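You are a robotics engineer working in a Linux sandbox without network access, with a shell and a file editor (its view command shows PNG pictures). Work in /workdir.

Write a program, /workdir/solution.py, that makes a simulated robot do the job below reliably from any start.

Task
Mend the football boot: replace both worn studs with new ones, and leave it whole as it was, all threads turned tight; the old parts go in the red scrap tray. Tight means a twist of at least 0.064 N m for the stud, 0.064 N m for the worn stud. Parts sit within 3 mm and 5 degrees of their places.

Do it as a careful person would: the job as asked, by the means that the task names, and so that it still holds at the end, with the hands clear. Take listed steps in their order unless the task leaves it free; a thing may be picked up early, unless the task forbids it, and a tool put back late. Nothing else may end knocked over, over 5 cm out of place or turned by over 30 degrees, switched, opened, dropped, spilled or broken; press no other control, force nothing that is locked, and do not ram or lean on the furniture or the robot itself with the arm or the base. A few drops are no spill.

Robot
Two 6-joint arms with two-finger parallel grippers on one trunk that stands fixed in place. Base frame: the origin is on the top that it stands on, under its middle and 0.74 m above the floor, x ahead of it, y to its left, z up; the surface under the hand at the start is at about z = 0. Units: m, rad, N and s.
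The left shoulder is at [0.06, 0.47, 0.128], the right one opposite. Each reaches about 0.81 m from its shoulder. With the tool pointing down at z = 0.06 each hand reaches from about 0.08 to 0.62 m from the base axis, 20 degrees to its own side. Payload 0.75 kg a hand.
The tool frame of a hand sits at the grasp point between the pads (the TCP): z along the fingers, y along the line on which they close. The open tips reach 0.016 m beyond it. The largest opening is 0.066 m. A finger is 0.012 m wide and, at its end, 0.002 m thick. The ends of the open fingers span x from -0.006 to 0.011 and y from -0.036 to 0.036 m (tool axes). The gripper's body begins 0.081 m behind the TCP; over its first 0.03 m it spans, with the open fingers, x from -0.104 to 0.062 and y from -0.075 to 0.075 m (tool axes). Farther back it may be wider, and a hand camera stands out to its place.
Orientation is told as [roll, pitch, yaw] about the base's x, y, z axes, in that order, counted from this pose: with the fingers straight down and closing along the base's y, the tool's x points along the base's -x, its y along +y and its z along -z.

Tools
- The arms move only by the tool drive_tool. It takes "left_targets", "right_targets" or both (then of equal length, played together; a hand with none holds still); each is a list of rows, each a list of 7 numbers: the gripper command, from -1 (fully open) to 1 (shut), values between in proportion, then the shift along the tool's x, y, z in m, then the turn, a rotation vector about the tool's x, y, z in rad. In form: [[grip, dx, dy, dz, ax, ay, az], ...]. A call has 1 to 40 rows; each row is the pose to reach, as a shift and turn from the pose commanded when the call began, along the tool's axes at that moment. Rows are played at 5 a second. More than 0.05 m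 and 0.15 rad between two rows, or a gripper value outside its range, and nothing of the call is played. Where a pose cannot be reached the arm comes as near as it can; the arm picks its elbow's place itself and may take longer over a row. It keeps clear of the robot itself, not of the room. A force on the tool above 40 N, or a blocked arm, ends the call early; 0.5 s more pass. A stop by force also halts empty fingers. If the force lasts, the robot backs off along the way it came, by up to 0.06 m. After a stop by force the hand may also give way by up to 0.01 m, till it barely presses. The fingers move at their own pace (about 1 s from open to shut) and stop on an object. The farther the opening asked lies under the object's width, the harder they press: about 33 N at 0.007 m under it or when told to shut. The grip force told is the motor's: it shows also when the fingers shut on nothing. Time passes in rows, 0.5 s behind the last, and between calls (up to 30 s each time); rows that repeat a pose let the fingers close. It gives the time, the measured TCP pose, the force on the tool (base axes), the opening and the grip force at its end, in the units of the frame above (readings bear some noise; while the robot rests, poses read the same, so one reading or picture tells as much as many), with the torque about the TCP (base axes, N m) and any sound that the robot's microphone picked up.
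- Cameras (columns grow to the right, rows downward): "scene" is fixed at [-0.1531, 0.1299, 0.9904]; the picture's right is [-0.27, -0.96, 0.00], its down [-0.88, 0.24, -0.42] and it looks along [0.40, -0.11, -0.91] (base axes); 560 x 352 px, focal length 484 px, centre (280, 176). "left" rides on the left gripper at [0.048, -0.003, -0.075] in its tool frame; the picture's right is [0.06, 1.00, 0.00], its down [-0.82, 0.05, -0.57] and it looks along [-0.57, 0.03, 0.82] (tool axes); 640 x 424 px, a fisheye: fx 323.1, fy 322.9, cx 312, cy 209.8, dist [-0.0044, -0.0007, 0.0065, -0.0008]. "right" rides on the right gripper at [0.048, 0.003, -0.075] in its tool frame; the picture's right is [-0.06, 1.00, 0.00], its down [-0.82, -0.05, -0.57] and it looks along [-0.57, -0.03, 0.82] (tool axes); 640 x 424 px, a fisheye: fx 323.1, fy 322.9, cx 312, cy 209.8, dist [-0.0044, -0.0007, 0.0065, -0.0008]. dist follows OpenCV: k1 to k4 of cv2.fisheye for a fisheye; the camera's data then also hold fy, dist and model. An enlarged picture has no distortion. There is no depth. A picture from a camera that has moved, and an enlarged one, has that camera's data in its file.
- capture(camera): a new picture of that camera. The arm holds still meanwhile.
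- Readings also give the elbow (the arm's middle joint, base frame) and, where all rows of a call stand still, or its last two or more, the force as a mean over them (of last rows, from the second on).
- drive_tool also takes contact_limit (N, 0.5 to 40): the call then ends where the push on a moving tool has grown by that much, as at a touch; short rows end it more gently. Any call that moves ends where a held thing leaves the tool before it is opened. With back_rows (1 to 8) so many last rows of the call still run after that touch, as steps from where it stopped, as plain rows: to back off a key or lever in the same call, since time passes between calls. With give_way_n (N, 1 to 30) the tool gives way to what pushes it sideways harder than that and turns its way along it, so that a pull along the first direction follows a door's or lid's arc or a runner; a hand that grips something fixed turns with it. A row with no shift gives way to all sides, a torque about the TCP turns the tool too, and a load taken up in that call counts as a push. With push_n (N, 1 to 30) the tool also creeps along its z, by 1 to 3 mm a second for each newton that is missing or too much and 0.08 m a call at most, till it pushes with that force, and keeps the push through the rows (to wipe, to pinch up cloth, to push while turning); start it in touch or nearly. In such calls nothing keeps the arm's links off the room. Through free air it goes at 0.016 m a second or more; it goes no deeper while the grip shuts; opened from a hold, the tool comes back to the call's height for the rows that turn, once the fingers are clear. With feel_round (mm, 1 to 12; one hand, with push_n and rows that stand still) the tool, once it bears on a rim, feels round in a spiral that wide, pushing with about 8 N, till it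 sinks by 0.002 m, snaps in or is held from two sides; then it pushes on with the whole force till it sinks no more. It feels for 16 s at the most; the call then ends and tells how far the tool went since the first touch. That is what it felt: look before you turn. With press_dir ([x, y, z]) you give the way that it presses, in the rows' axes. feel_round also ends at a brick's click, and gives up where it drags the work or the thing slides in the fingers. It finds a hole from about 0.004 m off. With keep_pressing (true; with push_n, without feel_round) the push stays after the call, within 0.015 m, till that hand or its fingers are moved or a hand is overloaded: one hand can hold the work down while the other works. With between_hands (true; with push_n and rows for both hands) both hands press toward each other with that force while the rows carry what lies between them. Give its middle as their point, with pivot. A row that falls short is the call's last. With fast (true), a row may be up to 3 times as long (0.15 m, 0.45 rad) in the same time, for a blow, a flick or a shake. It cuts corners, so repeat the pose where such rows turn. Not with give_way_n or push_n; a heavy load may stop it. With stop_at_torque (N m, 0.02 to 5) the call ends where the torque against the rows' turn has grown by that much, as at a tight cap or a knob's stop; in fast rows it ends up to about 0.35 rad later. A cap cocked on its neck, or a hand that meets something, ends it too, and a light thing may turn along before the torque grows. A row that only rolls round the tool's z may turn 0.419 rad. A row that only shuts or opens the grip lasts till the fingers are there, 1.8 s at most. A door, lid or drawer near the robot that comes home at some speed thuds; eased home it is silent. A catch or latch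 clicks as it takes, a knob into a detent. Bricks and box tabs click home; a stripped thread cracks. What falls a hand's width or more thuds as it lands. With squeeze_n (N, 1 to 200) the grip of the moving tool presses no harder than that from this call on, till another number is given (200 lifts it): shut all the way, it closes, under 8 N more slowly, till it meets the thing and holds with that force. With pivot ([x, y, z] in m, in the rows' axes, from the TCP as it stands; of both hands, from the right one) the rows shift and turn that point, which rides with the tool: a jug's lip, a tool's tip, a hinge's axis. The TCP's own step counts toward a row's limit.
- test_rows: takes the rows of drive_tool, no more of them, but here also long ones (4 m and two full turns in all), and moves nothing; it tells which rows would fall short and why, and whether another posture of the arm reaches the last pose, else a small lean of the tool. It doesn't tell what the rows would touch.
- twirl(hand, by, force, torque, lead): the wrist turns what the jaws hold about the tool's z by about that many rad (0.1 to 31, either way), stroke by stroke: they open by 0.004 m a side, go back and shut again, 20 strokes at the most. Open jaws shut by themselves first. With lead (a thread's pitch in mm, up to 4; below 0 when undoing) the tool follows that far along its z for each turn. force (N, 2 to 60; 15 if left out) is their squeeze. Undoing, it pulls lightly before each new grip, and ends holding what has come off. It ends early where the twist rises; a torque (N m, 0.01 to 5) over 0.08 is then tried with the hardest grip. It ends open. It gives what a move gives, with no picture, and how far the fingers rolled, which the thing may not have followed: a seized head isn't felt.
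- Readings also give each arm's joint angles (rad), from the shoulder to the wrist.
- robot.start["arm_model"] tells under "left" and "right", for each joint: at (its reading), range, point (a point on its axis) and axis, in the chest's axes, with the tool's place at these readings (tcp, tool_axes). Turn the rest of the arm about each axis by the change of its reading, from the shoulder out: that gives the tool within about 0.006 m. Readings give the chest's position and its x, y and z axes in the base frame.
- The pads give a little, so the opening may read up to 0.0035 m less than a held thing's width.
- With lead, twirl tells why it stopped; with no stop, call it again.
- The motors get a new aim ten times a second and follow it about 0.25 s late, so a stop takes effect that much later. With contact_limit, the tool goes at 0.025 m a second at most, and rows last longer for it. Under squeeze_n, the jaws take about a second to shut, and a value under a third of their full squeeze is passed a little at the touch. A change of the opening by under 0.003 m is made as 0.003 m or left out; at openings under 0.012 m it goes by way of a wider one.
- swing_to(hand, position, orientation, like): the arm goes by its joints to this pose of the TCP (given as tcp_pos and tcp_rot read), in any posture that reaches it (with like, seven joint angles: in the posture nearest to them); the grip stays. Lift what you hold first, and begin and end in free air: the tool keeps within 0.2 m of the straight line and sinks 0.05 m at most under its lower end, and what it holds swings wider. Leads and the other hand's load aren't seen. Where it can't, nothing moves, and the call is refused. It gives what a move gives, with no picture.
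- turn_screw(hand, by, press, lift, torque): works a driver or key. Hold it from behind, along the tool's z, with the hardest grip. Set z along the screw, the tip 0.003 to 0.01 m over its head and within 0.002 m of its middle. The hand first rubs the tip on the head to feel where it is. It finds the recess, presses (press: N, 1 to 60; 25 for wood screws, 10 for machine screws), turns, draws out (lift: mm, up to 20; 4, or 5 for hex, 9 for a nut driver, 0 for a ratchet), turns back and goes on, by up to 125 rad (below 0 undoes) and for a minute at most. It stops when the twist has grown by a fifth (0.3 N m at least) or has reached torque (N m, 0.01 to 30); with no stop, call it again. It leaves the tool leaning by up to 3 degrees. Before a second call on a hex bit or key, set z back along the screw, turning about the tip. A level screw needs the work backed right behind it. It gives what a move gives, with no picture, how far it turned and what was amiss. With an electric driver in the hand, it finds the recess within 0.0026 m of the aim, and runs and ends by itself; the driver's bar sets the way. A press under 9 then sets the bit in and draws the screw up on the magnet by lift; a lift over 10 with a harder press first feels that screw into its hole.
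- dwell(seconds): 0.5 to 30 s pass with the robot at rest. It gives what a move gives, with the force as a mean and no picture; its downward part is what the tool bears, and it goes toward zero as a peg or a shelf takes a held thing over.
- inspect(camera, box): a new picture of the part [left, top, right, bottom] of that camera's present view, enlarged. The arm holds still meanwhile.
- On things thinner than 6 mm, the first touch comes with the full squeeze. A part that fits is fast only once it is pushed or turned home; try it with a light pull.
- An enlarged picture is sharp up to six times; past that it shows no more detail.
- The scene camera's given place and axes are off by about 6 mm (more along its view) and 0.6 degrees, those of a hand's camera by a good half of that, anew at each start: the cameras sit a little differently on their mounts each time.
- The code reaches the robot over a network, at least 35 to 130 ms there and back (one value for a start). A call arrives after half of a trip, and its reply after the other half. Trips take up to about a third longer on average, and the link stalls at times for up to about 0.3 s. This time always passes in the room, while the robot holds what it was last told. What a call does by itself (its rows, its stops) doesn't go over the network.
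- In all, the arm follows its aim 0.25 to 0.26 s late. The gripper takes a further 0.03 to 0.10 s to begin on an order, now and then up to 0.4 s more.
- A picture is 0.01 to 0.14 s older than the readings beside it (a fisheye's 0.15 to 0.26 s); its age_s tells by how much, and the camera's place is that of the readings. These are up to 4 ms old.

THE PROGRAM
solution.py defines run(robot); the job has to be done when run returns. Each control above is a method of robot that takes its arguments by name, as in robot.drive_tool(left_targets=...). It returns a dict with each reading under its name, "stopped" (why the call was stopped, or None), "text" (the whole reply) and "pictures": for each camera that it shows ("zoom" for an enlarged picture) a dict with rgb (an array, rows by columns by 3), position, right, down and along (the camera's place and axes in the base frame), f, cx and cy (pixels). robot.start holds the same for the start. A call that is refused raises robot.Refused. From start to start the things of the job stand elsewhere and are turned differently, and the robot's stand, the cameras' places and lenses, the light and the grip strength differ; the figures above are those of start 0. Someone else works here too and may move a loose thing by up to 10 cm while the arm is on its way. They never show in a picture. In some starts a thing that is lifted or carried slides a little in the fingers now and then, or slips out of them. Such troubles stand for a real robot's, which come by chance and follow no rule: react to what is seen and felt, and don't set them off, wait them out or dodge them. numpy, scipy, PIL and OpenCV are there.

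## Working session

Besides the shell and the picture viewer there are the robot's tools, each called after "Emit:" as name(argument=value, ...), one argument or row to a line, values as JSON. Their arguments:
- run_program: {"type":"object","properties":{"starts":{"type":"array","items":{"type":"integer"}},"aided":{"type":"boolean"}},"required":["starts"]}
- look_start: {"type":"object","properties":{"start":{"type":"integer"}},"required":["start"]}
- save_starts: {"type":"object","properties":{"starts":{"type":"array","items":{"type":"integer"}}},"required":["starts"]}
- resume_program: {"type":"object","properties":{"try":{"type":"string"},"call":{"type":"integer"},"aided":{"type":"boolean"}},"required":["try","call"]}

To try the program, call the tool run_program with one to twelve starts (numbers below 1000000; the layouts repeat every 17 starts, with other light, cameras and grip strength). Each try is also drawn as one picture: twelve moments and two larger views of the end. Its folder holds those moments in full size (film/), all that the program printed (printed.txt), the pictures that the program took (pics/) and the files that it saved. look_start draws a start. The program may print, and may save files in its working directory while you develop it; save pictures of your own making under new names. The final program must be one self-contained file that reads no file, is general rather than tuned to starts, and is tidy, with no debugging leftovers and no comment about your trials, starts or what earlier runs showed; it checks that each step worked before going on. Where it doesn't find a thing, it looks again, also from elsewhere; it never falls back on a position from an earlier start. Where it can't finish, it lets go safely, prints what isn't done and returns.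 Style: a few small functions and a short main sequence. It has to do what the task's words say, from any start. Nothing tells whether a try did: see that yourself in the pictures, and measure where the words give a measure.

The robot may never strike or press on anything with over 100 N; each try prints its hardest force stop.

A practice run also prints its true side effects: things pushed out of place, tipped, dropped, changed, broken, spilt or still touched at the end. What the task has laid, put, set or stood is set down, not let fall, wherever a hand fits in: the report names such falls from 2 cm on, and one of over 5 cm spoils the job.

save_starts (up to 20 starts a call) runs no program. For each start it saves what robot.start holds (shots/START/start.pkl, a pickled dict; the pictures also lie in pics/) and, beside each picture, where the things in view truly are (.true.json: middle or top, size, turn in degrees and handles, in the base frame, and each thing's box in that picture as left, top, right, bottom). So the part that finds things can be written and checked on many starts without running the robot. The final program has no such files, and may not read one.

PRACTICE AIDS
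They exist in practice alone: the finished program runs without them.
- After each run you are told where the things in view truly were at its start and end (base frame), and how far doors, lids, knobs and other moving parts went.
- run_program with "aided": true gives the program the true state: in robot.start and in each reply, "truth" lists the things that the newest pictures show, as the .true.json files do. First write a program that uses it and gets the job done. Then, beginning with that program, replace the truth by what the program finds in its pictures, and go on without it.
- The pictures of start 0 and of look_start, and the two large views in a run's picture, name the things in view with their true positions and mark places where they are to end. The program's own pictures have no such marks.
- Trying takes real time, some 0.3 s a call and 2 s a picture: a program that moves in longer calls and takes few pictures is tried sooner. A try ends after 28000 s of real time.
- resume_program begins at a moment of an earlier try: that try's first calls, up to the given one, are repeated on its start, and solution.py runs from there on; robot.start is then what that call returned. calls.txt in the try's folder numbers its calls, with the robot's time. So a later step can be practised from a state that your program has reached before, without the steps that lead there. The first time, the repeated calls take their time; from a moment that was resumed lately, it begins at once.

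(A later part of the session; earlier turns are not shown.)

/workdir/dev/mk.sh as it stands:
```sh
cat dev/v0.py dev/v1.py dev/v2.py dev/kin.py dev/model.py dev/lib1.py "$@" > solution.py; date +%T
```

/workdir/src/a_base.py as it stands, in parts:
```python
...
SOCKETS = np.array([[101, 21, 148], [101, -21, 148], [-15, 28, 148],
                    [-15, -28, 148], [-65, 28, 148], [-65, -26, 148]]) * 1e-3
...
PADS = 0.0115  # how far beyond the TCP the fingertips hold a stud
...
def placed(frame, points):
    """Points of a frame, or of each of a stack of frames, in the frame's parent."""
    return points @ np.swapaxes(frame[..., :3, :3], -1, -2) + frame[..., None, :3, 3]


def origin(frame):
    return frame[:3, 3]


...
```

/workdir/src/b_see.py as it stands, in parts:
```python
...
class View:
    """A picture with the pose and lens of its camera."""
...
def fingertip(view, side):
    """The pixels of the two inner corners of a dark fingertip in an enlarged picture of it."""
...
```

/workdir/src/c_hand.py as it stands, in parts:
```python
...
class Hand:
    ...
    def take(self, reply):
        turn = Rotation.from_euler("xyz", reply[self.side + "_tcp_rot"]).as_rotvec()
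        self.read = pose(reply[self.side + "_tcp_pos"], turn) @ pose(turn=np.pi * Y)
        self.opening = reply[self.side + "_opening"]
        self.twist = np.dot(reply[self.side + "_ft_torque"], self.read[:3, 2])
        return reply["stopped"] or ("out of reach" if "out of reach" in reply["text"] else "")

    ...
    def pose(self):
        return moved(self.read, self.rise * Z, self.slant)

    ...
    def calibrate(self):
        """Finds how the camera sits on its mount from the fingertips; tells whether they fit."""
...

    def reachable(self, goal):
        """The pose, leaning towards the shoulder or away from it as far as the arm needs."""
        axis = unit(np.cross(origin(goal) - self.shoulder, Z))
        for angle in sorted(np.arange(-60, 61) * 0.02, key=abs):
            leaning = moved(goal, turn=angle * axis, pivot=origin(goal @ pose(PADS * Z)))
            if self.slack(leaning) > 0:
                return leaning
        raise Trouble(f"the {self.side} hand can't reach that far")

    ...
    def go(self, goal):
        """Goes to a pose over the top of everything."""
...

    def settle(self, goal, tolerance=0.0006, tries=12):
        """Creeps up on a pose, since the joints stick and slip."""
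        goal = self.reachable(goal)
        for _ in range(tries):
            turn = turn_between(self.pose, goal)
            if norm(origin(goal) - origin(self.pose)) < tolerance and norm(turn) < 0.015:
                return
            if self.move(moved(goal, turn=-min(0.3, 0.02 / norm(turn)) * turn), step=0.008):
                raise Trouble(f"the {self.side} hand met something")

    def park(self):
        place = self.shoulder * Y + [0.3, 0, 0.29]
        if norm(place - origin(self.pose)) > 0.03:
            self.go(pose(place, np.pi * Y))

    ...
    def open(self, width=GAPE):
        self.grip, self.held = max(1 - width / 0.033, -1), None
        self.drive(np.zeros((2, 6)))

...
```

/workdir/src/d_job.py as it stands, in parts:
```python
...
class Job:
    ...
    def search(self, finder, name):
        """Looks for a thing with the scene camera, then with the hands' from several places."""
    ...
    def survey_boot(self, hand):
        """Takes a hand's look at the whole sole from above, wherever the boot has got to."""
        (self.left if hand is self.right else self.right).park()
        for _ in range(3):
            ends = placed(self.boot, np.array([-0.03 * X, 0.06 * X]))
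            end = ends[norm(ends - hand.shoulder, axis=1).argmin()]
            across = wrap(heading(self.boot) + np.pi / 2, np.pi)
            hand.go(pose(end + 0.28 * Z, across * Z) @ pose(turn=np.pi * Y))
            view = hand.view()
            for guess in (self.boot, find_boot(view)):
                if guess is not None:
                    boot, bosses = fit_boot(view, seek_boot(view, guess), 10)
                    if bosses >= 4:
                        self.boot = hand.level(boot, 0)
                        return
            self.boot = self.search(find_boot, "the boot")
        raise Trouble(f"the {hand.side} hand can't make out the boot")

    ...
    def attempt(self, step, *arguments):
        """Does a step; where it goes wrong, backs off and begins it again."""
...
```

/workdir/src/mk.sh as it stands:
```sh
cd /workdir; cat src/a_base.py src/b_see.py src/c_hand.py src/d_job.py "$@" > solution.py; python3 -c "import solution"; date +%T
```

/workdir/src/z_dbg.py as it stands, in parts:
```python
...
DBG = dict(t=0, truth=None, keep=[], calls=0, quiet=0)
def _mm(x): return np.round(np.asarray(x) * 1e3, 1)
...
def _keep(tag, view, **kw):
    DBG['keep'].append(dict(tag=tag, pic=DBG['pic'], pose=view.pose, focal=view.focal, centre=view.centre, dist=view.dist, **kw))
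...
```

View /workdir/dev/t.png

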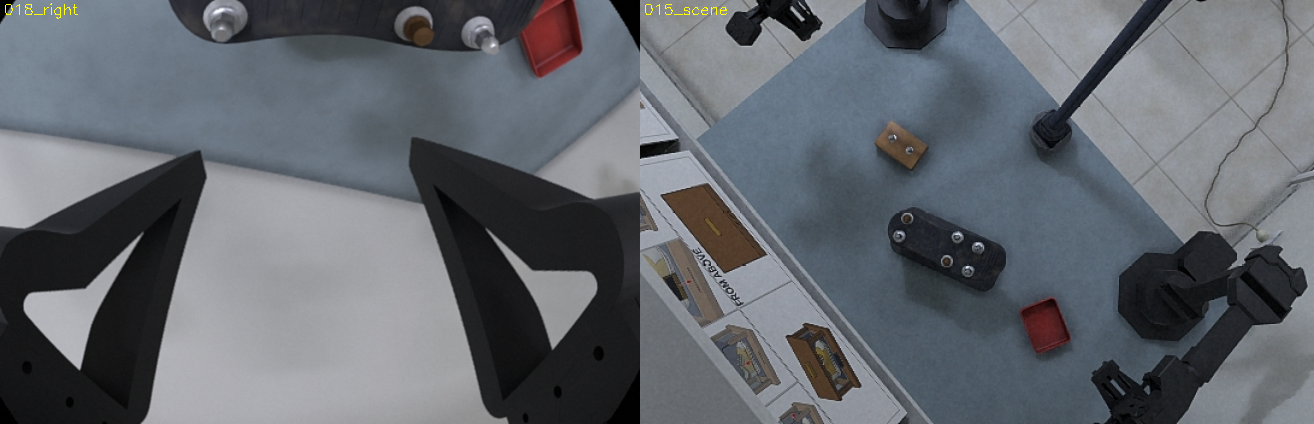

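```bash
cd /workdir; grep -v "stroke" runs/016_start9/log.txt | awk -F'[][ ]' '$2>250' | grep -v "level.*b[0-9] d\[[ -]*0\.[0-1]* *[ -]*0\.[0-1 ]*\]" | cut -c1-250; grep stroke runs/016_start9/log.txt | awk -F'[][ ]' '$2>560 && $2<680' | cut -c1-200
```

```text
[256 #207]    seated h4.3 spin113.0 q0.87 raw [-0.2 -0.2  0.3] ax[-0.8  0. ] yaw0.0 [('w', ([ 237., -117.,  157.]), -97.0, 0)]
[258 #208] == done loosen [('f', ([258., -16.,  74.]), -90.0, 0), ('w', ([ 237., -117.,  157.]), -97.0, 0), ('w', ([286.,  -1., 152.]), -90.0, 0), ('s', ([ 207., -231.,   15.]), -88.0, 0), ('r', ([189., 221.,  13.]), -104.0, 0)]
[258 #208] == begin unseat
[267 #213]    find_boot [256. -24.   0.] ax[0. 0.] yaw-88.5
[267 #213]    level l n333 b6 d[-1.4  1. ] slant[1.  1.4] rise-0.7 -> [256.7 -23.2] -88.8 | tool in it [-31.4   9.2 277.8] ax[3.5 2.2] yaw84.4
[275 #218]    level l n81 b2 d[0.4 0.3] slant[1.3 1.1] rise-2.5 -> [252.  -20.5] -88.7 | tool in it [103.2 -14.6 200.4] ax[27.6  0.1] yaw-0.0
[276 #220]    seated h5.2 spin-7.2 q0.88 raw [ 0.2  0.1 -0.3] ax[-0.2  0.4] yaw0.0 [('w', ([ 237., -117.,  157.]), -97.0, 0)]
[279 #223]    level l n78 b2 d[ 0.5 -1.7] slant[-0.4  0.6] rise-2.2 -> [253.  -21.3] -88.9 | tool in it [ 97.9 -23.3 194.2] ax[29.6 -3.3] yaw-7.2
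[280 #225]    seated h5.2 spin-6.9 q0.88 raw [ 0.1  0.  -0.1] ax[-1.8 -0.3] yaw0.0 [('w', ([ 237., -117.,  157.]), -97.0, 0)]
[284 #228]    settle 3 its err [-0.1  0.4 -1. ] [ 0.2  0.1 -0. ] F[-1.4, 3.5, -0.8] slack19.6
[290 #235]    settle 5 its err [-0.9  0.2  0.3] [-0.3  0.  -0.1] F[1.3, -0.6, -1.0] slack25.5
[303 #249]    settle 12 its err [ 0.1 -0.4  0.9] [-0.1 -0.1 -0. ] F[-1.8, 4.3, -1.6] slack27.1
[304 #250]    shut 12.2 [-0.9, 1.1, 0.2]
[306 #251] == done unseat [('f', ([258., -16.,  74.]), -90.0, 0), ('w', ([ 236., -117.,  186.]), -97.0, 0), ('w', ([286.,  -1., 152.]), -90.0, 0), ('s', ([ 207., -231.,   15.]), -88.0, 0), ('r', ([189., 221.,  13.]), -104.0, 0)]
[306 #251] == begin discard
[311 #254]    find_tray [199.7 220.3   0. ] ax[0. 0.] yaw75.3
[320 #260]    find_tray [186.8 208.1   0. ] ax[0. 0.] yaw76.0
[323 #263]    find_tray [186.2 207.9   0. ] ax[0. 0.] yaw76.0
[326 #266]    settle 2 its err [-1.7  0.  -0.6] [ 0.7  0.2 -0.1] F[0.3, 0.7, 0.2] slack88.4
[330 #267]    !! drive_tool stopped in row 12 (left hand): the force on the tool changed by as much as was asked; the commanded pose now lies on the row's line, as far along as the tool got []
[331 #268]    released at [190.2 227.   24.7] ax[16.8 17.7] yaw-134.2 [-0.6, 0.7, 0.2]
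[332 #269]    set down [189.3 225.5  28.2] ax[16.8 17.4] yaw-134.0
[335 #272] == done discard [('f', ([258., -16.,  74.]), -90.0, 0), ('w', ([204., 248.,  13.]), -122.0, 33), ('w', ([286.,  -1., 152.]), -90.0, 0), ('r', ([189., 221.,  13.]), -104.0, 0), ('s', ([ 207., -231.,   15.]), -88.0, 0)]
[335 #272] == begin fetch
[344 #278]    find_block [ 214.7 -230.2    0. ] ax[0. 0.] yaw92.1
[344 #278]    spares [([ 216., -257.]), ([ 214.4, -206.7])]
[350 #283]    find_block [ 205.4 -228.1    0. ] ax[0. 0.] yaw86.4
[350 #283]    spares [([ 202.6, -254. ]), ([ 206. , -204.4])]
[352 #284]    settle 1 its err [-0.5 -0.3  0.1] [-0.6  0.5 -0.2] F[0.2, -0.3, 1.8] slack112.8
[353 #286]    level r n113 q0.75 d[-1.1 -0.4] slant[-1.9 -3. ] rise-1.5 -> [ 202.3 -255.7] 25.9 | tool in it [ 1.4  1.4 65.1] ax[-0.4  0.4] yaw6.3
[360 #289]    settle 2 its err [-0.   1.1  1.4] [ 0.1 -0.1 -0. ] F[1.2, 0.2, 0.7] slack97.2
[362 #291]    level r n126 q0.84 d[-0.2  0.1] slant[-1.8 -2.8] rise-0.9 -> [ 203.2 -256.4] 25.7 | tool in it [-1.4 -0.  41.4] ax[-0.3  0.2] yaw0.3
[369 #298]    settle 6 its err [0.  0.9 0.9] [ 0.4 -0.1  0.4] F[-1.4, -0.6, -0.4] slack86.2
[370 #300]    level r n139 q0.93 d[-0.3 -0. ] slant[-1.8 -2.5] rise-1.4 -> [ 203.6 -256.5] 25.4 | tool in it [-0.5 -0.5 23.3] ax[-0.4 -0.2] yaw-0.2
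[378 #308]    settle 7 its err [-0.4 -0.4  0.2] [ 0.3 -0.1 -0.1] F[-0.2, -1.4, 0.4] slack83.7
[380 #309]    shut 12.2 [-1.6, -1.2, -0.5]
[382 #310] == done fetch [('f', ([258., -16.,  74.]), -90.0, 0), ('w', ([204., 248.,  13.]), -122.0, 33), ('w', ([286.,  -1., 152.]), -90.0, 0), ('s', ([ 207., -231.,   15.]), -89.0, 0), ('r', ([189., 221.,  13.]), -104.0, 0)]
[382 #310] == begin insert
[386 #314]    find_boot [252. -20.   0.] ax[0. 0.] yaw-93.0
[386 #314]    level r n303 b6 d[0.8 0.3] slant[-1.6 -3.3] rise-0.5 -> [257.  -19.2] -92.7 | tool in it [ 64.2   2.6 288.9] ax[-0.6  1.3] yaw93.6
[388 #316]    held [ 1.   0.  22.9] ax[-0.5  0.4] yaw0.2 op12.2 q0.88 in boot [ 63.8   2.1 266.2] ax[ 0.2 -0.8] yaw93.4 [('s', ([260., -80., 272.]), -117.0, 1)]
[393 #320]    level r n140 b4 d[ 0.7 -0.1] slant[-1.7 -4. ] rise-1.5 -> [260.2 -19.1] -94.1 | tool in it [100.9 -23.5 205.9] ax[-0.6  0.3] yaw151.9
[395 #322]    held [ 0.5  1.  25.2] ax[-0.5  0.1] yaw0.2 op12.2 q0.90 in boot [100.8 -24.6 180.7] ax[ 0.1 -0.2] yaw151.7 [('s', ([ 234., -117.,  187.]), -59.0, 0)]
[398 #325]    settle 3 its err [-0.1  0.5  0.5] [-0.2  0.3 -0. ] F[0.2, -0.9, 0.3] slack95.9
[405 #333]    settle 6 its err [ 0.5 -0.4  0.2] [ 0.1 -0.1  0.1] F[-1.3, -2.2, -0.7] slack99.8
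[408 #337]    held [-0.1  0.8 25.1] ax[-0.4  0.1] yaw0.2 op12.2 q0.89 in boot [100.1 -21.3 157.3] ax[-0.1  0.1] yaw150.0 [('s', ([ 237., -116.,  164.]), -60.0, 1)]
[420 #349]    settle 12 its err [ 0.8  1.3 -0.3] [ 0.2 -0.3  0. ] F[-1.7, -3.1, -1.0] slack100.8
[425 #354]    settle 5 its err [-0.6 -1.4 -0.7] [-0.5  0.4 -0.3] F[-0.4, 0.9, 5.1] slack102.0
[427 #358]    held [ 1.1  1.3 25.2] ax[-0.7  0.2] yaw0.5 op12.2 q0.79 in boot [100.6 -21.  152.5] ax[ 0.2 -0.4] yaw150.0 [('s', ([ 237., -117.,  159.]), -60.0, 0)]
[429 #359]    released at [ 233.1 -118.1  177.2] ax[0.6 0.7] yaw56.0 [-0.4, -0.8, 1.5]
[431 #363]    seated h4.6 spin150.1 q0.80 raw [ 0.2  0.  -0.4] ax[-0.3  0.3] yaw-0.0 [('s', ([ 237., -117.,  159.]), -60.0, 0)]
[433 #364] == done insert [('f', ([258., -16.,  74.]), -90.0, 0), ('w', ([204., 248.,  13.]), -122.0, 33), ('w', ([286.,  -1., 152.]), -90.0, 0), ('s', ([ 207., -231.,   15.]), -89.0, 0), ('r', ([189., 221.,  13.]), -104.0, 0)]
[433 #364] == begin tighten
[437 #368]    find_boot [256. -20.   0.] ax[0. 0.] yaw-93.0
[437 #368]    level r n324 b6 d[-0.5  0.4] slant[-1.2 -3.5] rise-1.1 -> [257.3 -18.8] -92.6 | tool in it [ 61.5   0.2 286.3] ax[-0.8  0. ] yaw88.4
[446 #373]    level r n210 b4 d[ 0.4 -0.5] slant[-1.8 -4. ] rise-1.7 -> [257.8 -19.2] -93.9 | tool in it [102.9 -19.7 212.6] ax[0.6 0.2] yaw-118.5
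[448 #375]    seated h4.7 spin-149.9 q0.84 raw [ 0. -0. -0.] ax[-0.2  0.1] yaw0.0 [('s', ([ 237., -117.,  159.]), -60.0, 0)]
[451 #378]    level r n117 b2 d[ 0.  -0.7] slant[-2.5 -4. ] rise-1.5 -> [257.9 -19.8] -93.9 | tool in it [ 98.6 -19.7 199.5] ax[0.2 0.8] yaw-149.4
[453 #380]    seated h5.3 spin-150.4 q0.78 raw [ 0.3 -0.1 -0.7] ax[ 0.6 -0. ] yaw-0.0 [('s', ([ 237., -117.,  159.]), -60.0, 0)]
[454 #381]    settle 1 its err [ 0.3 -0.2  1.3] [ 0.6  0.3 -0.3] F[2.1, 2.7, -0.1] slack96.1
[457 #385]    settle 2 its err [ 1.  -0.6  0.1] [-0.3  0.3 -0. ] F[0.6, 1.2, 1.0] slack103.2
[458 #387]    level r n102 b2 d[0.1 0.2] slant[-2.3 -4.1] rise-1.1 -> [259.1 -19.5] -94.3 | tool in it [100.7 -22.1 177. ] ax[-0.5  0.3] yaw-150.2
[495 #416]    level r n121 b3 d[0.  0.2] slant[-2.1 -4.1] rise-1.2 -> [259.4 -19.3] -94.5 | tool in it [101.2 -19.9 170.9] ax[-0.1  0.1] yaw-150.6
[496 #418]    seated h4.3 spin-150.0 q0.83 raw [ 0.1 -0.1 -0.3] ax[0.3 0.3] yaw-0.0 [('s', ([ 237., -117.,  158.]), -60.0, 0)]
[534 #448]    seated h3.5 spin-149.7 q0.93 raw [ 0.1  0.  -0.1] ax[0.1 0.3] yaw0.0 [('s', ([ 237., -117.,  157.]), -60.0, 0)]
[566 #473]    seated h2.7 spin-149.3 q0.86 raw [ 0.1  0.1 -0.2] ax[0.2 0.3] yaw-0.0 [('s', ([ 237., -117.,  156.]), -59.0, 0)]
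[603 #503]    seated h1.7 spin-149.3 q0.91 raw [ 0.1  0.  -0.1] ax[0.1 0.2] yaw0.0 [('s', ([ 237., -117.,  156.]), -60.0, 0)]
[639 #531]    seated h1.1 spin-149.4 q0.87 raw [ 0.1 -0.  -0.3] ax[0.2 0.2] yaw-0.0 [('s', ([ 236., -117.,  155.]), -60.0, 0)]
[667 #551]    !! drive_tool stopped in row 5 (right hand): the torque grew by the amount asked; the commanded pose is now the measured one []
[672 #557]    seated h0.2 spin-162.4 q0.86 raw [-0.1  0.   0.1] ax[-0.   0.2] yaw0.0 [('s', ([ 236., -118.,  154.]), -13.0, 0)]
[681 #565]    !! drive_tool stopped in row 3 (right hand): the torque grew by the amount asked; the commanded pose is now the measured one []
[685 #571]    seated h0.3 spin-166.5 q0.84 raw [ 0.1  0.  -0.1] ax[-0.1  0.2] yaw-0.0 [('s', ([ 236., -118.,  154.]), -17.0, 0)]
[687 #572] == done tighten [('f', ([258., -17.,  74.]), -90.0, 0), ('w', ([204., 248.,  13.]), -122.0, 33), ('w', ([286.,  -2., 152.]), -90.0, 0), ('s', ([ 207., -231.,   15.]), -89.0, 0), ('r', ([189., 221.,  13.]), -104.0, 0)]
[687 #572] == begin loosen
[693 #576]    find_boot [254. -22.   0.] ax[0. 0.] yaw-93.0
[693 #576]    level r n328 b6 d[-0.3  0.6] slant[-1.3 -3.6] rise-1.2 -> [257.3 -19.2] -92.8 | tool in it [ 61.4  -0.8 290.3] ax[-1.5  0.3] yaw88.4
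[699 #581]    level r n203 b5 d[ 0.3 -0.3] slant[-1.6 -3.9] rise-0.8 -> [256.1 -18.4] -92.7 | tool in it [-16.   27.9 217.6] ax[-0.4  0.7] yaw119.8
[700 #583]    seated h0.6 spin120.0 q0.78 raw [-0.1  0.1  0.4] ax[-0.6  0.3] yaw0.0 [('w', ([286.,  -2., 152.]), -90.0, 0)]
[704 #588]    seated h0.5 spin120.1 q0.82 raw [-0.   0.1  0.1] ax[-0.4  0.2] yaw0.0 [('w', ([286.,  -2., 152.]), -90.0, 0)]
[706 #590]    settle 2 its err [-0.2 -0.6 -1. ] [-0.2 -0.1  0. ] F[2.0, 4.3, 1.0] slack18.2
[709 #593]    settle 1 its err [-0.3 -1.2  0.1] [-0.1 -0.1  0.2] F[2.6, 6.0, 1.4] slack24.8
[740 #617]    seated h1.3 spin119.0 q0.89 raw [-0.1 -0.1  0.3] ax[-0.4  0.1] yaw0.0 [('w', ([286.,  -2., 153.]), -91.0, 0)]
[770 #640]    seated h2.0 spin117.7 q0.88 raw [-0.1  0.1  0.1] ax[-0.4  0.2] yaw0.0 [('w', ([286.,  -2., 154.]), -93.0, 0)]
[807 #670]    seated h2.9 spin116.8 q0.85 raw [-0.  -0.1  0.1] ax[-0.4  0.1] yaw0.0 [('w', ([286.,  -2., 155.]), -94.0, 0)]
[842 #698]    seated h3.7 spin116.2 q0.86 raw [-0.1  0.1  0.2] ax[-0.4  0.1] yaw0.0 [('w', ([286.,  -2., 156.]), -94.0, 0)]
[876 #724]    seated h4.5 spin114.9 q0.85 raw [-0.1  0.1  0.1] ax[-0.4  0.1] yaw0.0 [('w', ([286.,  -2., 156.]), -96.0, 0)]
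[912 #754]    seated h4.8 spin114.1 q0.85 raw [-0.3 -0.1  0.6] ax[-0.4  0.2] yaw0.0 [('w', ([286.,  -2., 157.]), -96.0, 0)]
[914 #755] == done loosen [('f', ([258., -17.,  74.]), -90.0, 0), ('w', ([204., 248.,  13.]), -122.0, 33), ('w', ([286.,  -2., 157.]), -96.0, 0), ('s', ([ 207., -231.,   15.]), -89.0, 0), ('r', ([189., 221.,  13.]), -104.0, 0)]
[914 #755] == begin unseat
[923 #760]    find_boot [254. -28.   0.] ax[0. 0.] yaw-88.5
[923 #760]    level l n338 b6 d[-0.8  1.4] slant[1.  1.4] rise-0.9 -> [256.8 -23.4] -89.0 | tool in it [-38.3   1.9 280.4] ax[3.2 2.5] yaw85.3
[932 #767]    seated h5.5 spin-6.1 q0.88 raw [ 0.  -0.1 -0. ] ax[-0.4 -0.1] yaw0.0 [('w', ([286.,  -2., 157.]), -96.0, 0)]
[936 #770]    level l n169 b4 d[-1.1  0.2] slant[1.2 2.4] rise-0.7 -> [255.6 -23.6] -89.2 | tool in it [-14.3  30.9 181.3] ax[-1.9 -1.7] yaw53.5
[937 #772]    seated h5.2 spin53.9 q0.80 raw [ 0.2 -0.1 -0.4] ax[0.6 0.4] yaw-0.0 [('w', ([286.,  -2., 157.]), -96.0, 0)]
[939 #774]    settle 2 its err [ 0.1 -0.7 -0.3] [-0.2 -0.2 -0.2] F[1.2, -2.4, -0.9] slack13.2
[942 #777]    settle 1 its err [-0.1  1.  -1.1] [-0.3 -0.2 -0.2] F[2.2, -6.2, 1.3] slack19.7
[945 #781]    settle 2 its err [ 0.2 -0.1  0.4] [0.2 0.1 0.2] F[2.0, -4.2, 1.0] slack20.9
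[947 #782]    shut 12.2 [2.2, -2.8, 0.6]
[948 #783] == done unseat [('f', ([258., -17.,  74.]), -90.0, 0), ('w', ([204., 248.,  13.]), -122.0, 33), ('w', ([285.,   0., 199.]), -96.0, 1), ('s', ([ 207., -231.,   15.]), -89.0, 0), ('r', ([189., 221.,  13.]), -104.0, 0)]
[948 #783] == begin discard
[953 #786]    find_tray [199.7 220.4   0. ] ax[0. 0.] yaw75.3
[955 #787]    !! drive_tool stopped in row 7 (left hand): the held thing left the tool; the commanded pose is now the measured one ['heard: thud', 'stopped in row 7 (left hand): the held thing left the tool; the commanded pose is now the measured one
[955 #787] ?? TROUBLE ('the left hand was stopped on its way',) [('f', ([258., -17.,  74.]), -90.0, 0), ('w', ([204., 248.,  13.]), -122.0, 33), ('w', ([274., 424.,  16.]), -88.0, 41), ('r', ([189., 221.,  13.]), -104.0, 0), ('s', ([ 207., -231.,   1
[957 #789]    released at [268.3 397.5 273.9] ax[-9. 13.] yaw-35.9 [-0.6, 0.4, -0.3]
[959 #791] == begin unseat
[963 #794]    find_boot [252. -22.   0.] ax[0. 0.] yaw-88.5
[963 #794]    level l n333 b6 d[ 1.3 -0.2] slant[1.  1.1] rise-1.0 -> [257.2 -23.3] -89.0 | tool in it [-30.4  -0.2 277. ] ax[3.9 3.1] yaw89.4
[970 #799]    level l n213 b5 d[0.4 0.2] slant[1.3 0.7] rise0.0 -> [256.8 -23.6] -89.2 | tool in it [-13.5  27.7 216. ] ax[-0.3  0.5] yaw-0.0
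[972 #801]    stud fit failed, share 0.12
[972 #801] ?? TROUBLE ('no stud shows in the socket',) [('f', ([258., -17.,  74.]), -90.0, 0), ('w', ([204., 248.,  13.]), -122.0, 33), ('w', ([263., 462.,  -9.]), -75.0, 1), ('s', ([ 207., -231.,   15.]), -89.0, 0), ('r', ([189., 221.,  13.]), -104.
[978 #806] == begin unseat
[982 #809]    find_boot [256. -22.   0.] ax[0. 0.] yaw-88.5
[982 #809]    level l n334 b6 d[-0.5 -0.2] slant[1.1 1.1] rise-0.8 -> [257.1 -23.1] -88.9 | tool in it [-31.4  -0.2 281.7] ax[5.2 1.6] yaw90.0
[992 #816]    stud fit failed, share 0.12
[992 #816] ?? TROUBLE ('no stud shows in the socket',) [('f', ([258., -17.,  74.]), -90.0, 0), ('w', ([204., 248.,  13.]), -122.0, 33), ('w', ([297., 465.,  -9.]), -67.0, 2), ('s', ([ 207., -231.,   15.]), -89.0, 0), ('r', ([189., 221.,  13.]), -104.
[997 #821] Traceback (most recent call last):
<run_path>.Trouble: no stud shows in the socket
[564 #469]    stroke 5 calls f12 op12.2/12.2 twist -0.02/-0.05 F[0.2, -0.2, 0.1]/[1.5, -2.3, 0.1] end err [ 0.7 -1.5  1. ] 
[579 #483]    stroke 10 calls f12 op12.5/12.5 twist 0.00/-0.01 F[0.4, 0.8, -0.3]/[1.7, 0.8, -0.7] end err [-1.3 -0.1 -2.1] 
[589 #490]    stroke 7 calls f12 op12.5/12.5 twist 0.00/-0.02 F[2.2, 3.2, 2.5]/[2.9, 1.3, 0.0] end err [ 1.4 -0.7  0.4] 
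[601 #499]    stroke 9 calls f12 op12.5/12.5 twist -0.02/0.01 F[-0.8, -1.0, -0.4]/[-0.5, -5.6, -0.2] end err [-0.1 -2.2 -0.5] 
[616 #513]    stroke 10 calls f12 op12.5/12.5 twist 0.01/-0.04 F[0.6, 1.0, -0.5]/[1.4, 0.7, -1.4] end err [-0.5 -1.4 -3.2] 
[624 #518]    stroke 5 calls f12 op12.5/12.5 twist 0.00/0.00 F[2.0, 3.2, 0.1]/[3.3, 0.5, -0.4] end err [ 0.3  0.9 -0.8] 
[636 #527]    stroke 9 calls f12 op12.5/12.5 twist -0.02/-0.02 F[1.1, 0.0, 0.4]/[1.6, -2.3, 2.9] end err [ 0.6 -0.6  0.1] 
[652 #541]    stroke 10 calls f12 op12.5/12.5 twist -0.01/0.00 F[0.1, 0.5, 0.1]/[1.7, 1.2, -0.2] end err [-0.3 -0.4  0.1] 
[659 #545]    stroke 4 calls f12 op12.5/12.5 twist -0.03/-0.01 F[2.3, 2.2, 1.0]/[1.7, 1.4, 0.6] end err [-1.4  0.  -1. ] 
[670 #553]    stroke 8 calls f12 op12.5/12.5 twist -0.03/0.01 F[1.5, 4.5, -0.3]/[0.0, -1.3, -0.2] end err [-3.  -0.3  0.1] STOP
```

View /workdir/runs/016_start9/film.png

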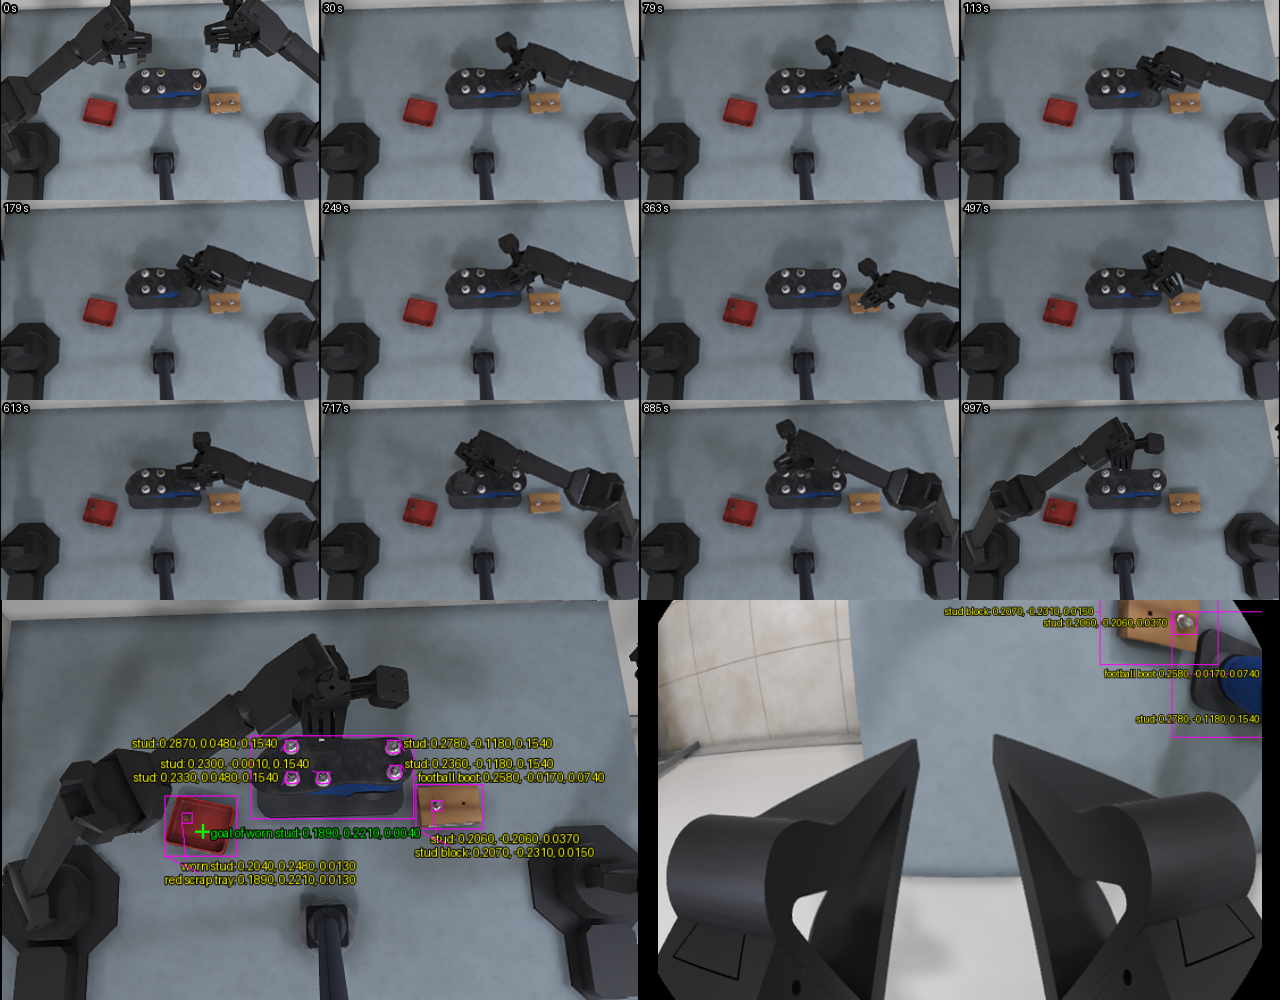

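```bash
cd /workdir
for r in 008 009 010; do echo == $r; grep -n "worn\|'w'" runs/${r}_start0/printed.txt | cut -c1-260 | tail -12; done; sed -n 1,200p dev/e8.py | tail -40
```

```text
== 008
== 009
== 010
12:   truth [('worn stud', [0.212, 0.022, 0.154], -95.0, 0)]
16:[{'name': 'worn stud', 'centre': [0.198, -0.33, 0.01], 'size': [0.018, 0.018, 0.02], 'yaw': 59.0, 'tilt': 0, 'foot_top_z': [0.0, 0.02]}, {'name': 'worn stud', 'centre': [0.212, 0.022, 0.154], 'size': [0.018, 0.018, 0.02], 'yaw': -95.0, 'tilt': 0, 'foot_top_
17:[{'name': 'worn stud', 'centre': [0.198, -0.33, 0.01], 'size': [0.018, 0.018, 0.02], 'yaw': 59.0, 'tilt': 0, 'foot_top_z': [0.0, 0.02]}, {'name': 'worn stud', 'centre': [0.212, 0.022, 0.154], 'size': [0.018, 0.018, 0.02], 'yaw': -95.0, 'tilt': 0, 'foot_top_
def run(robot):
    A=Hand(robot,'right');A.off=np.array([4.24,-0.2,-2.27])*1e-3;A.C=rv(np.radians([3.8,1.6,-4.2]));A.d=np.array([-6.9,5.3,0.2])*1e-3;A.seen=True
    cs=PAT@Rz(np.radians(-52))[:2,:2].T+[0.199,-0.017];by=np.radians(-52)
    A.grip=1;A.rel([0,0,0.05])
    L=Hand(robot,'left');L.travel([0.42,0.33,0.25],down(0));L.calibrate()
    L.travel([*cs[2],0.215],down(by));L.look(cs)
    for k,(yaw,back) in enumerate(((by,0.0),(by,0.03),(by+0.5,0.05))):
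        L.travel([*(cs[4]-back*Rz(yaw)[:2,0]),0.19],down(yaw));L.look(cs);keep(L,'good',box_at(L,[*cs[4],0.157],100))
    L.travel([*cs[2],0.195],down(by))
    L.settle([*cs[2],0.19],down(by));L.look(cs);keep(L,'worn',box_at(L,[*cs[2],0.155],100));L.width(0.026)
    print(L.settle([*cs[2],0.182],down(by)));L.look(cs)
    print(L.settle([*cs[2],0.167],down(by)));L.say('down');keep(L,'worn',box_at(L,[*cs[2],0.155],110))
    for k in range(3):
        L.take(robot.twirl(hand='left',by=-31 if k==0 else -9,force=25,lead=-1.0));L.say('twirl');keep(L,'worn',[257,95,367,205]);tr(L)
        if L.op<0.016:break
    L.grip=1;L.rel(hold=3)
    L.rel([0,0,0.04]);L.say('lift');keep(L,'worn held',[257,95,367,205]);tr(L)
    L.travel([0.323,0.265,0.22],down(0));L.travel([0.323,0.265,0.1],down(0));keep(L,'tray');L.travel([0.323,0.265,0.034],down(0));L.say('tray');L.width(0.03)
    L.rel([0,0,0.05]);keep(L,'tray');print([t for t in L.truth if t['name']=='worn stud'])
    robot.dwell(seconds=10);keep(L,'tray');print([t for t in L.truth if t['name']=='worn stud'])
```

```bash
cd /workdir; python3 - <<'E'
def sub(f,a,b):
    s=open(f).read(); assert s.count(a)==1,(f,a,s.count(a)); open(f,'w').write(s.replace(a,b))
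c='src/c_hand.py'
sub(c,'''    def reachable(self, goal):
        """The pose, leaning towards the shoulder or away from it as far as the arm needs."""''','''    def reachable(self, goal, depth=PADS):
        """The pose, leaning as far as the arm needs about the point this far beyond the TCP."""''')
sub(c,"pivot=origin(goal @ pose(PADS * Z))","pivot=origin(goal @ pose(depth * Z))")
sub(c,'''    def settle(self''','''    def overlook(self, point, yaw, distance):
        """Goes to where the camera has a point in clear view, this far beyond the TCP."""
        goal = pose(point, yaw * Z) @ pose([-0.015, 0, distance], np.pi * Y)
        self.go(self.reachable(goal, distance))
        return self.view()

    def settle(self''')
d='src/d_job.py'
sub(d,'''            ends = placed(self.boot, np.array([-0.03 * X, 0.06 * X]))''','''            ends = placed(self.boot, np.array([-0.01 * X, 0.05 * X]) + SOCKETS[0, 2] * Z)''')
sub(d,'''            hand.go(pose(end + 0.28 * Z, across * Z) @ pose(turn=np.pi * Y))
            view = hand.view()
''','''            view = hand.overlook(end, across, 0.13)
''')
E
cat > dev/x2.py <<'E'
def _run(robot):
    job = Job(robot); h = job.right
    job.calibrate(h); job.boot = job.search(find_boot, 'boot')
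    seed = int(abs(job.boot[0, 3] * 1e5 + job.boot[1, 3] * 1e6 + h.mount[0] * 1e9)); rng = np.random.default_rng(seed)
    for k, (spot, hs) in enumerate((((0.27, -0.37), (0.04, 0.08, 0.12)), ((0.39, -0.33), (0.16, 0.2, 0.12)))):
        job.attempt(job.fetch, 1)
        z = rng.choice(hs)
        h.go(pose([spot[0] - 0.05, spot[1], z + 0.02], np.pi * Y))
        step = 0.03 * X @ h.read[:3, :3]
        h.grip, h.held = 0.2, None
        h.take(robot.drive_tool(right_targets=[[1 if i < 2 else 0.2, *map(float, step * i), 0, 0, 0] for i in (1, 2, 3)]))
        h.open(0.066); h.go(pose([*spot, 0.24], np.pi * Y))
        def near():
            robot.capture(camera='scene'); t1 = [t for t in DBG['truth'] if t['name'] == 'stud' and 'centre' in t and t['centre'][2] < 0.03]
            h.view(); t1 += [t for t in DBG['truth'] if t['name'] == 'stud' and 'centre' in t and t['centre'][2] < 0.03]
            return min(t1, key=lambda t: norm(np.array(t['centre'][:2]) - spot), default=None)
        a = near(); robot.dwell(seconds=8); b = near()
        print('drop', z, *[t and (_mm(t['centre']), t['tilt']) for t in (a, b)])
        if b and b['centre'][2] > 0:
            p = np.array(b['centre']); v = h.overlook(p, 0, 0.13); _keep('stray', v, truth=b); _keep('strayz', h.view(p, 0.06), truth=b)
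            v = h.overlook(p, 0, 0.05); _keep('strayz', h.view(p, 0.05), truth=b)
            v = h.overlook(p, 1.2, 0.05); _keep('strayz', h.view(p, 0.05), truth=b)
    h.park(); v = View(robot.capture(camera='scene')['pictures']['scene']); _keep('scene', v, truth=DBG['truth'])
E
sh src/mk.sh src/z_dbg.py dev/x2.py
```

```text
08:22:47
```

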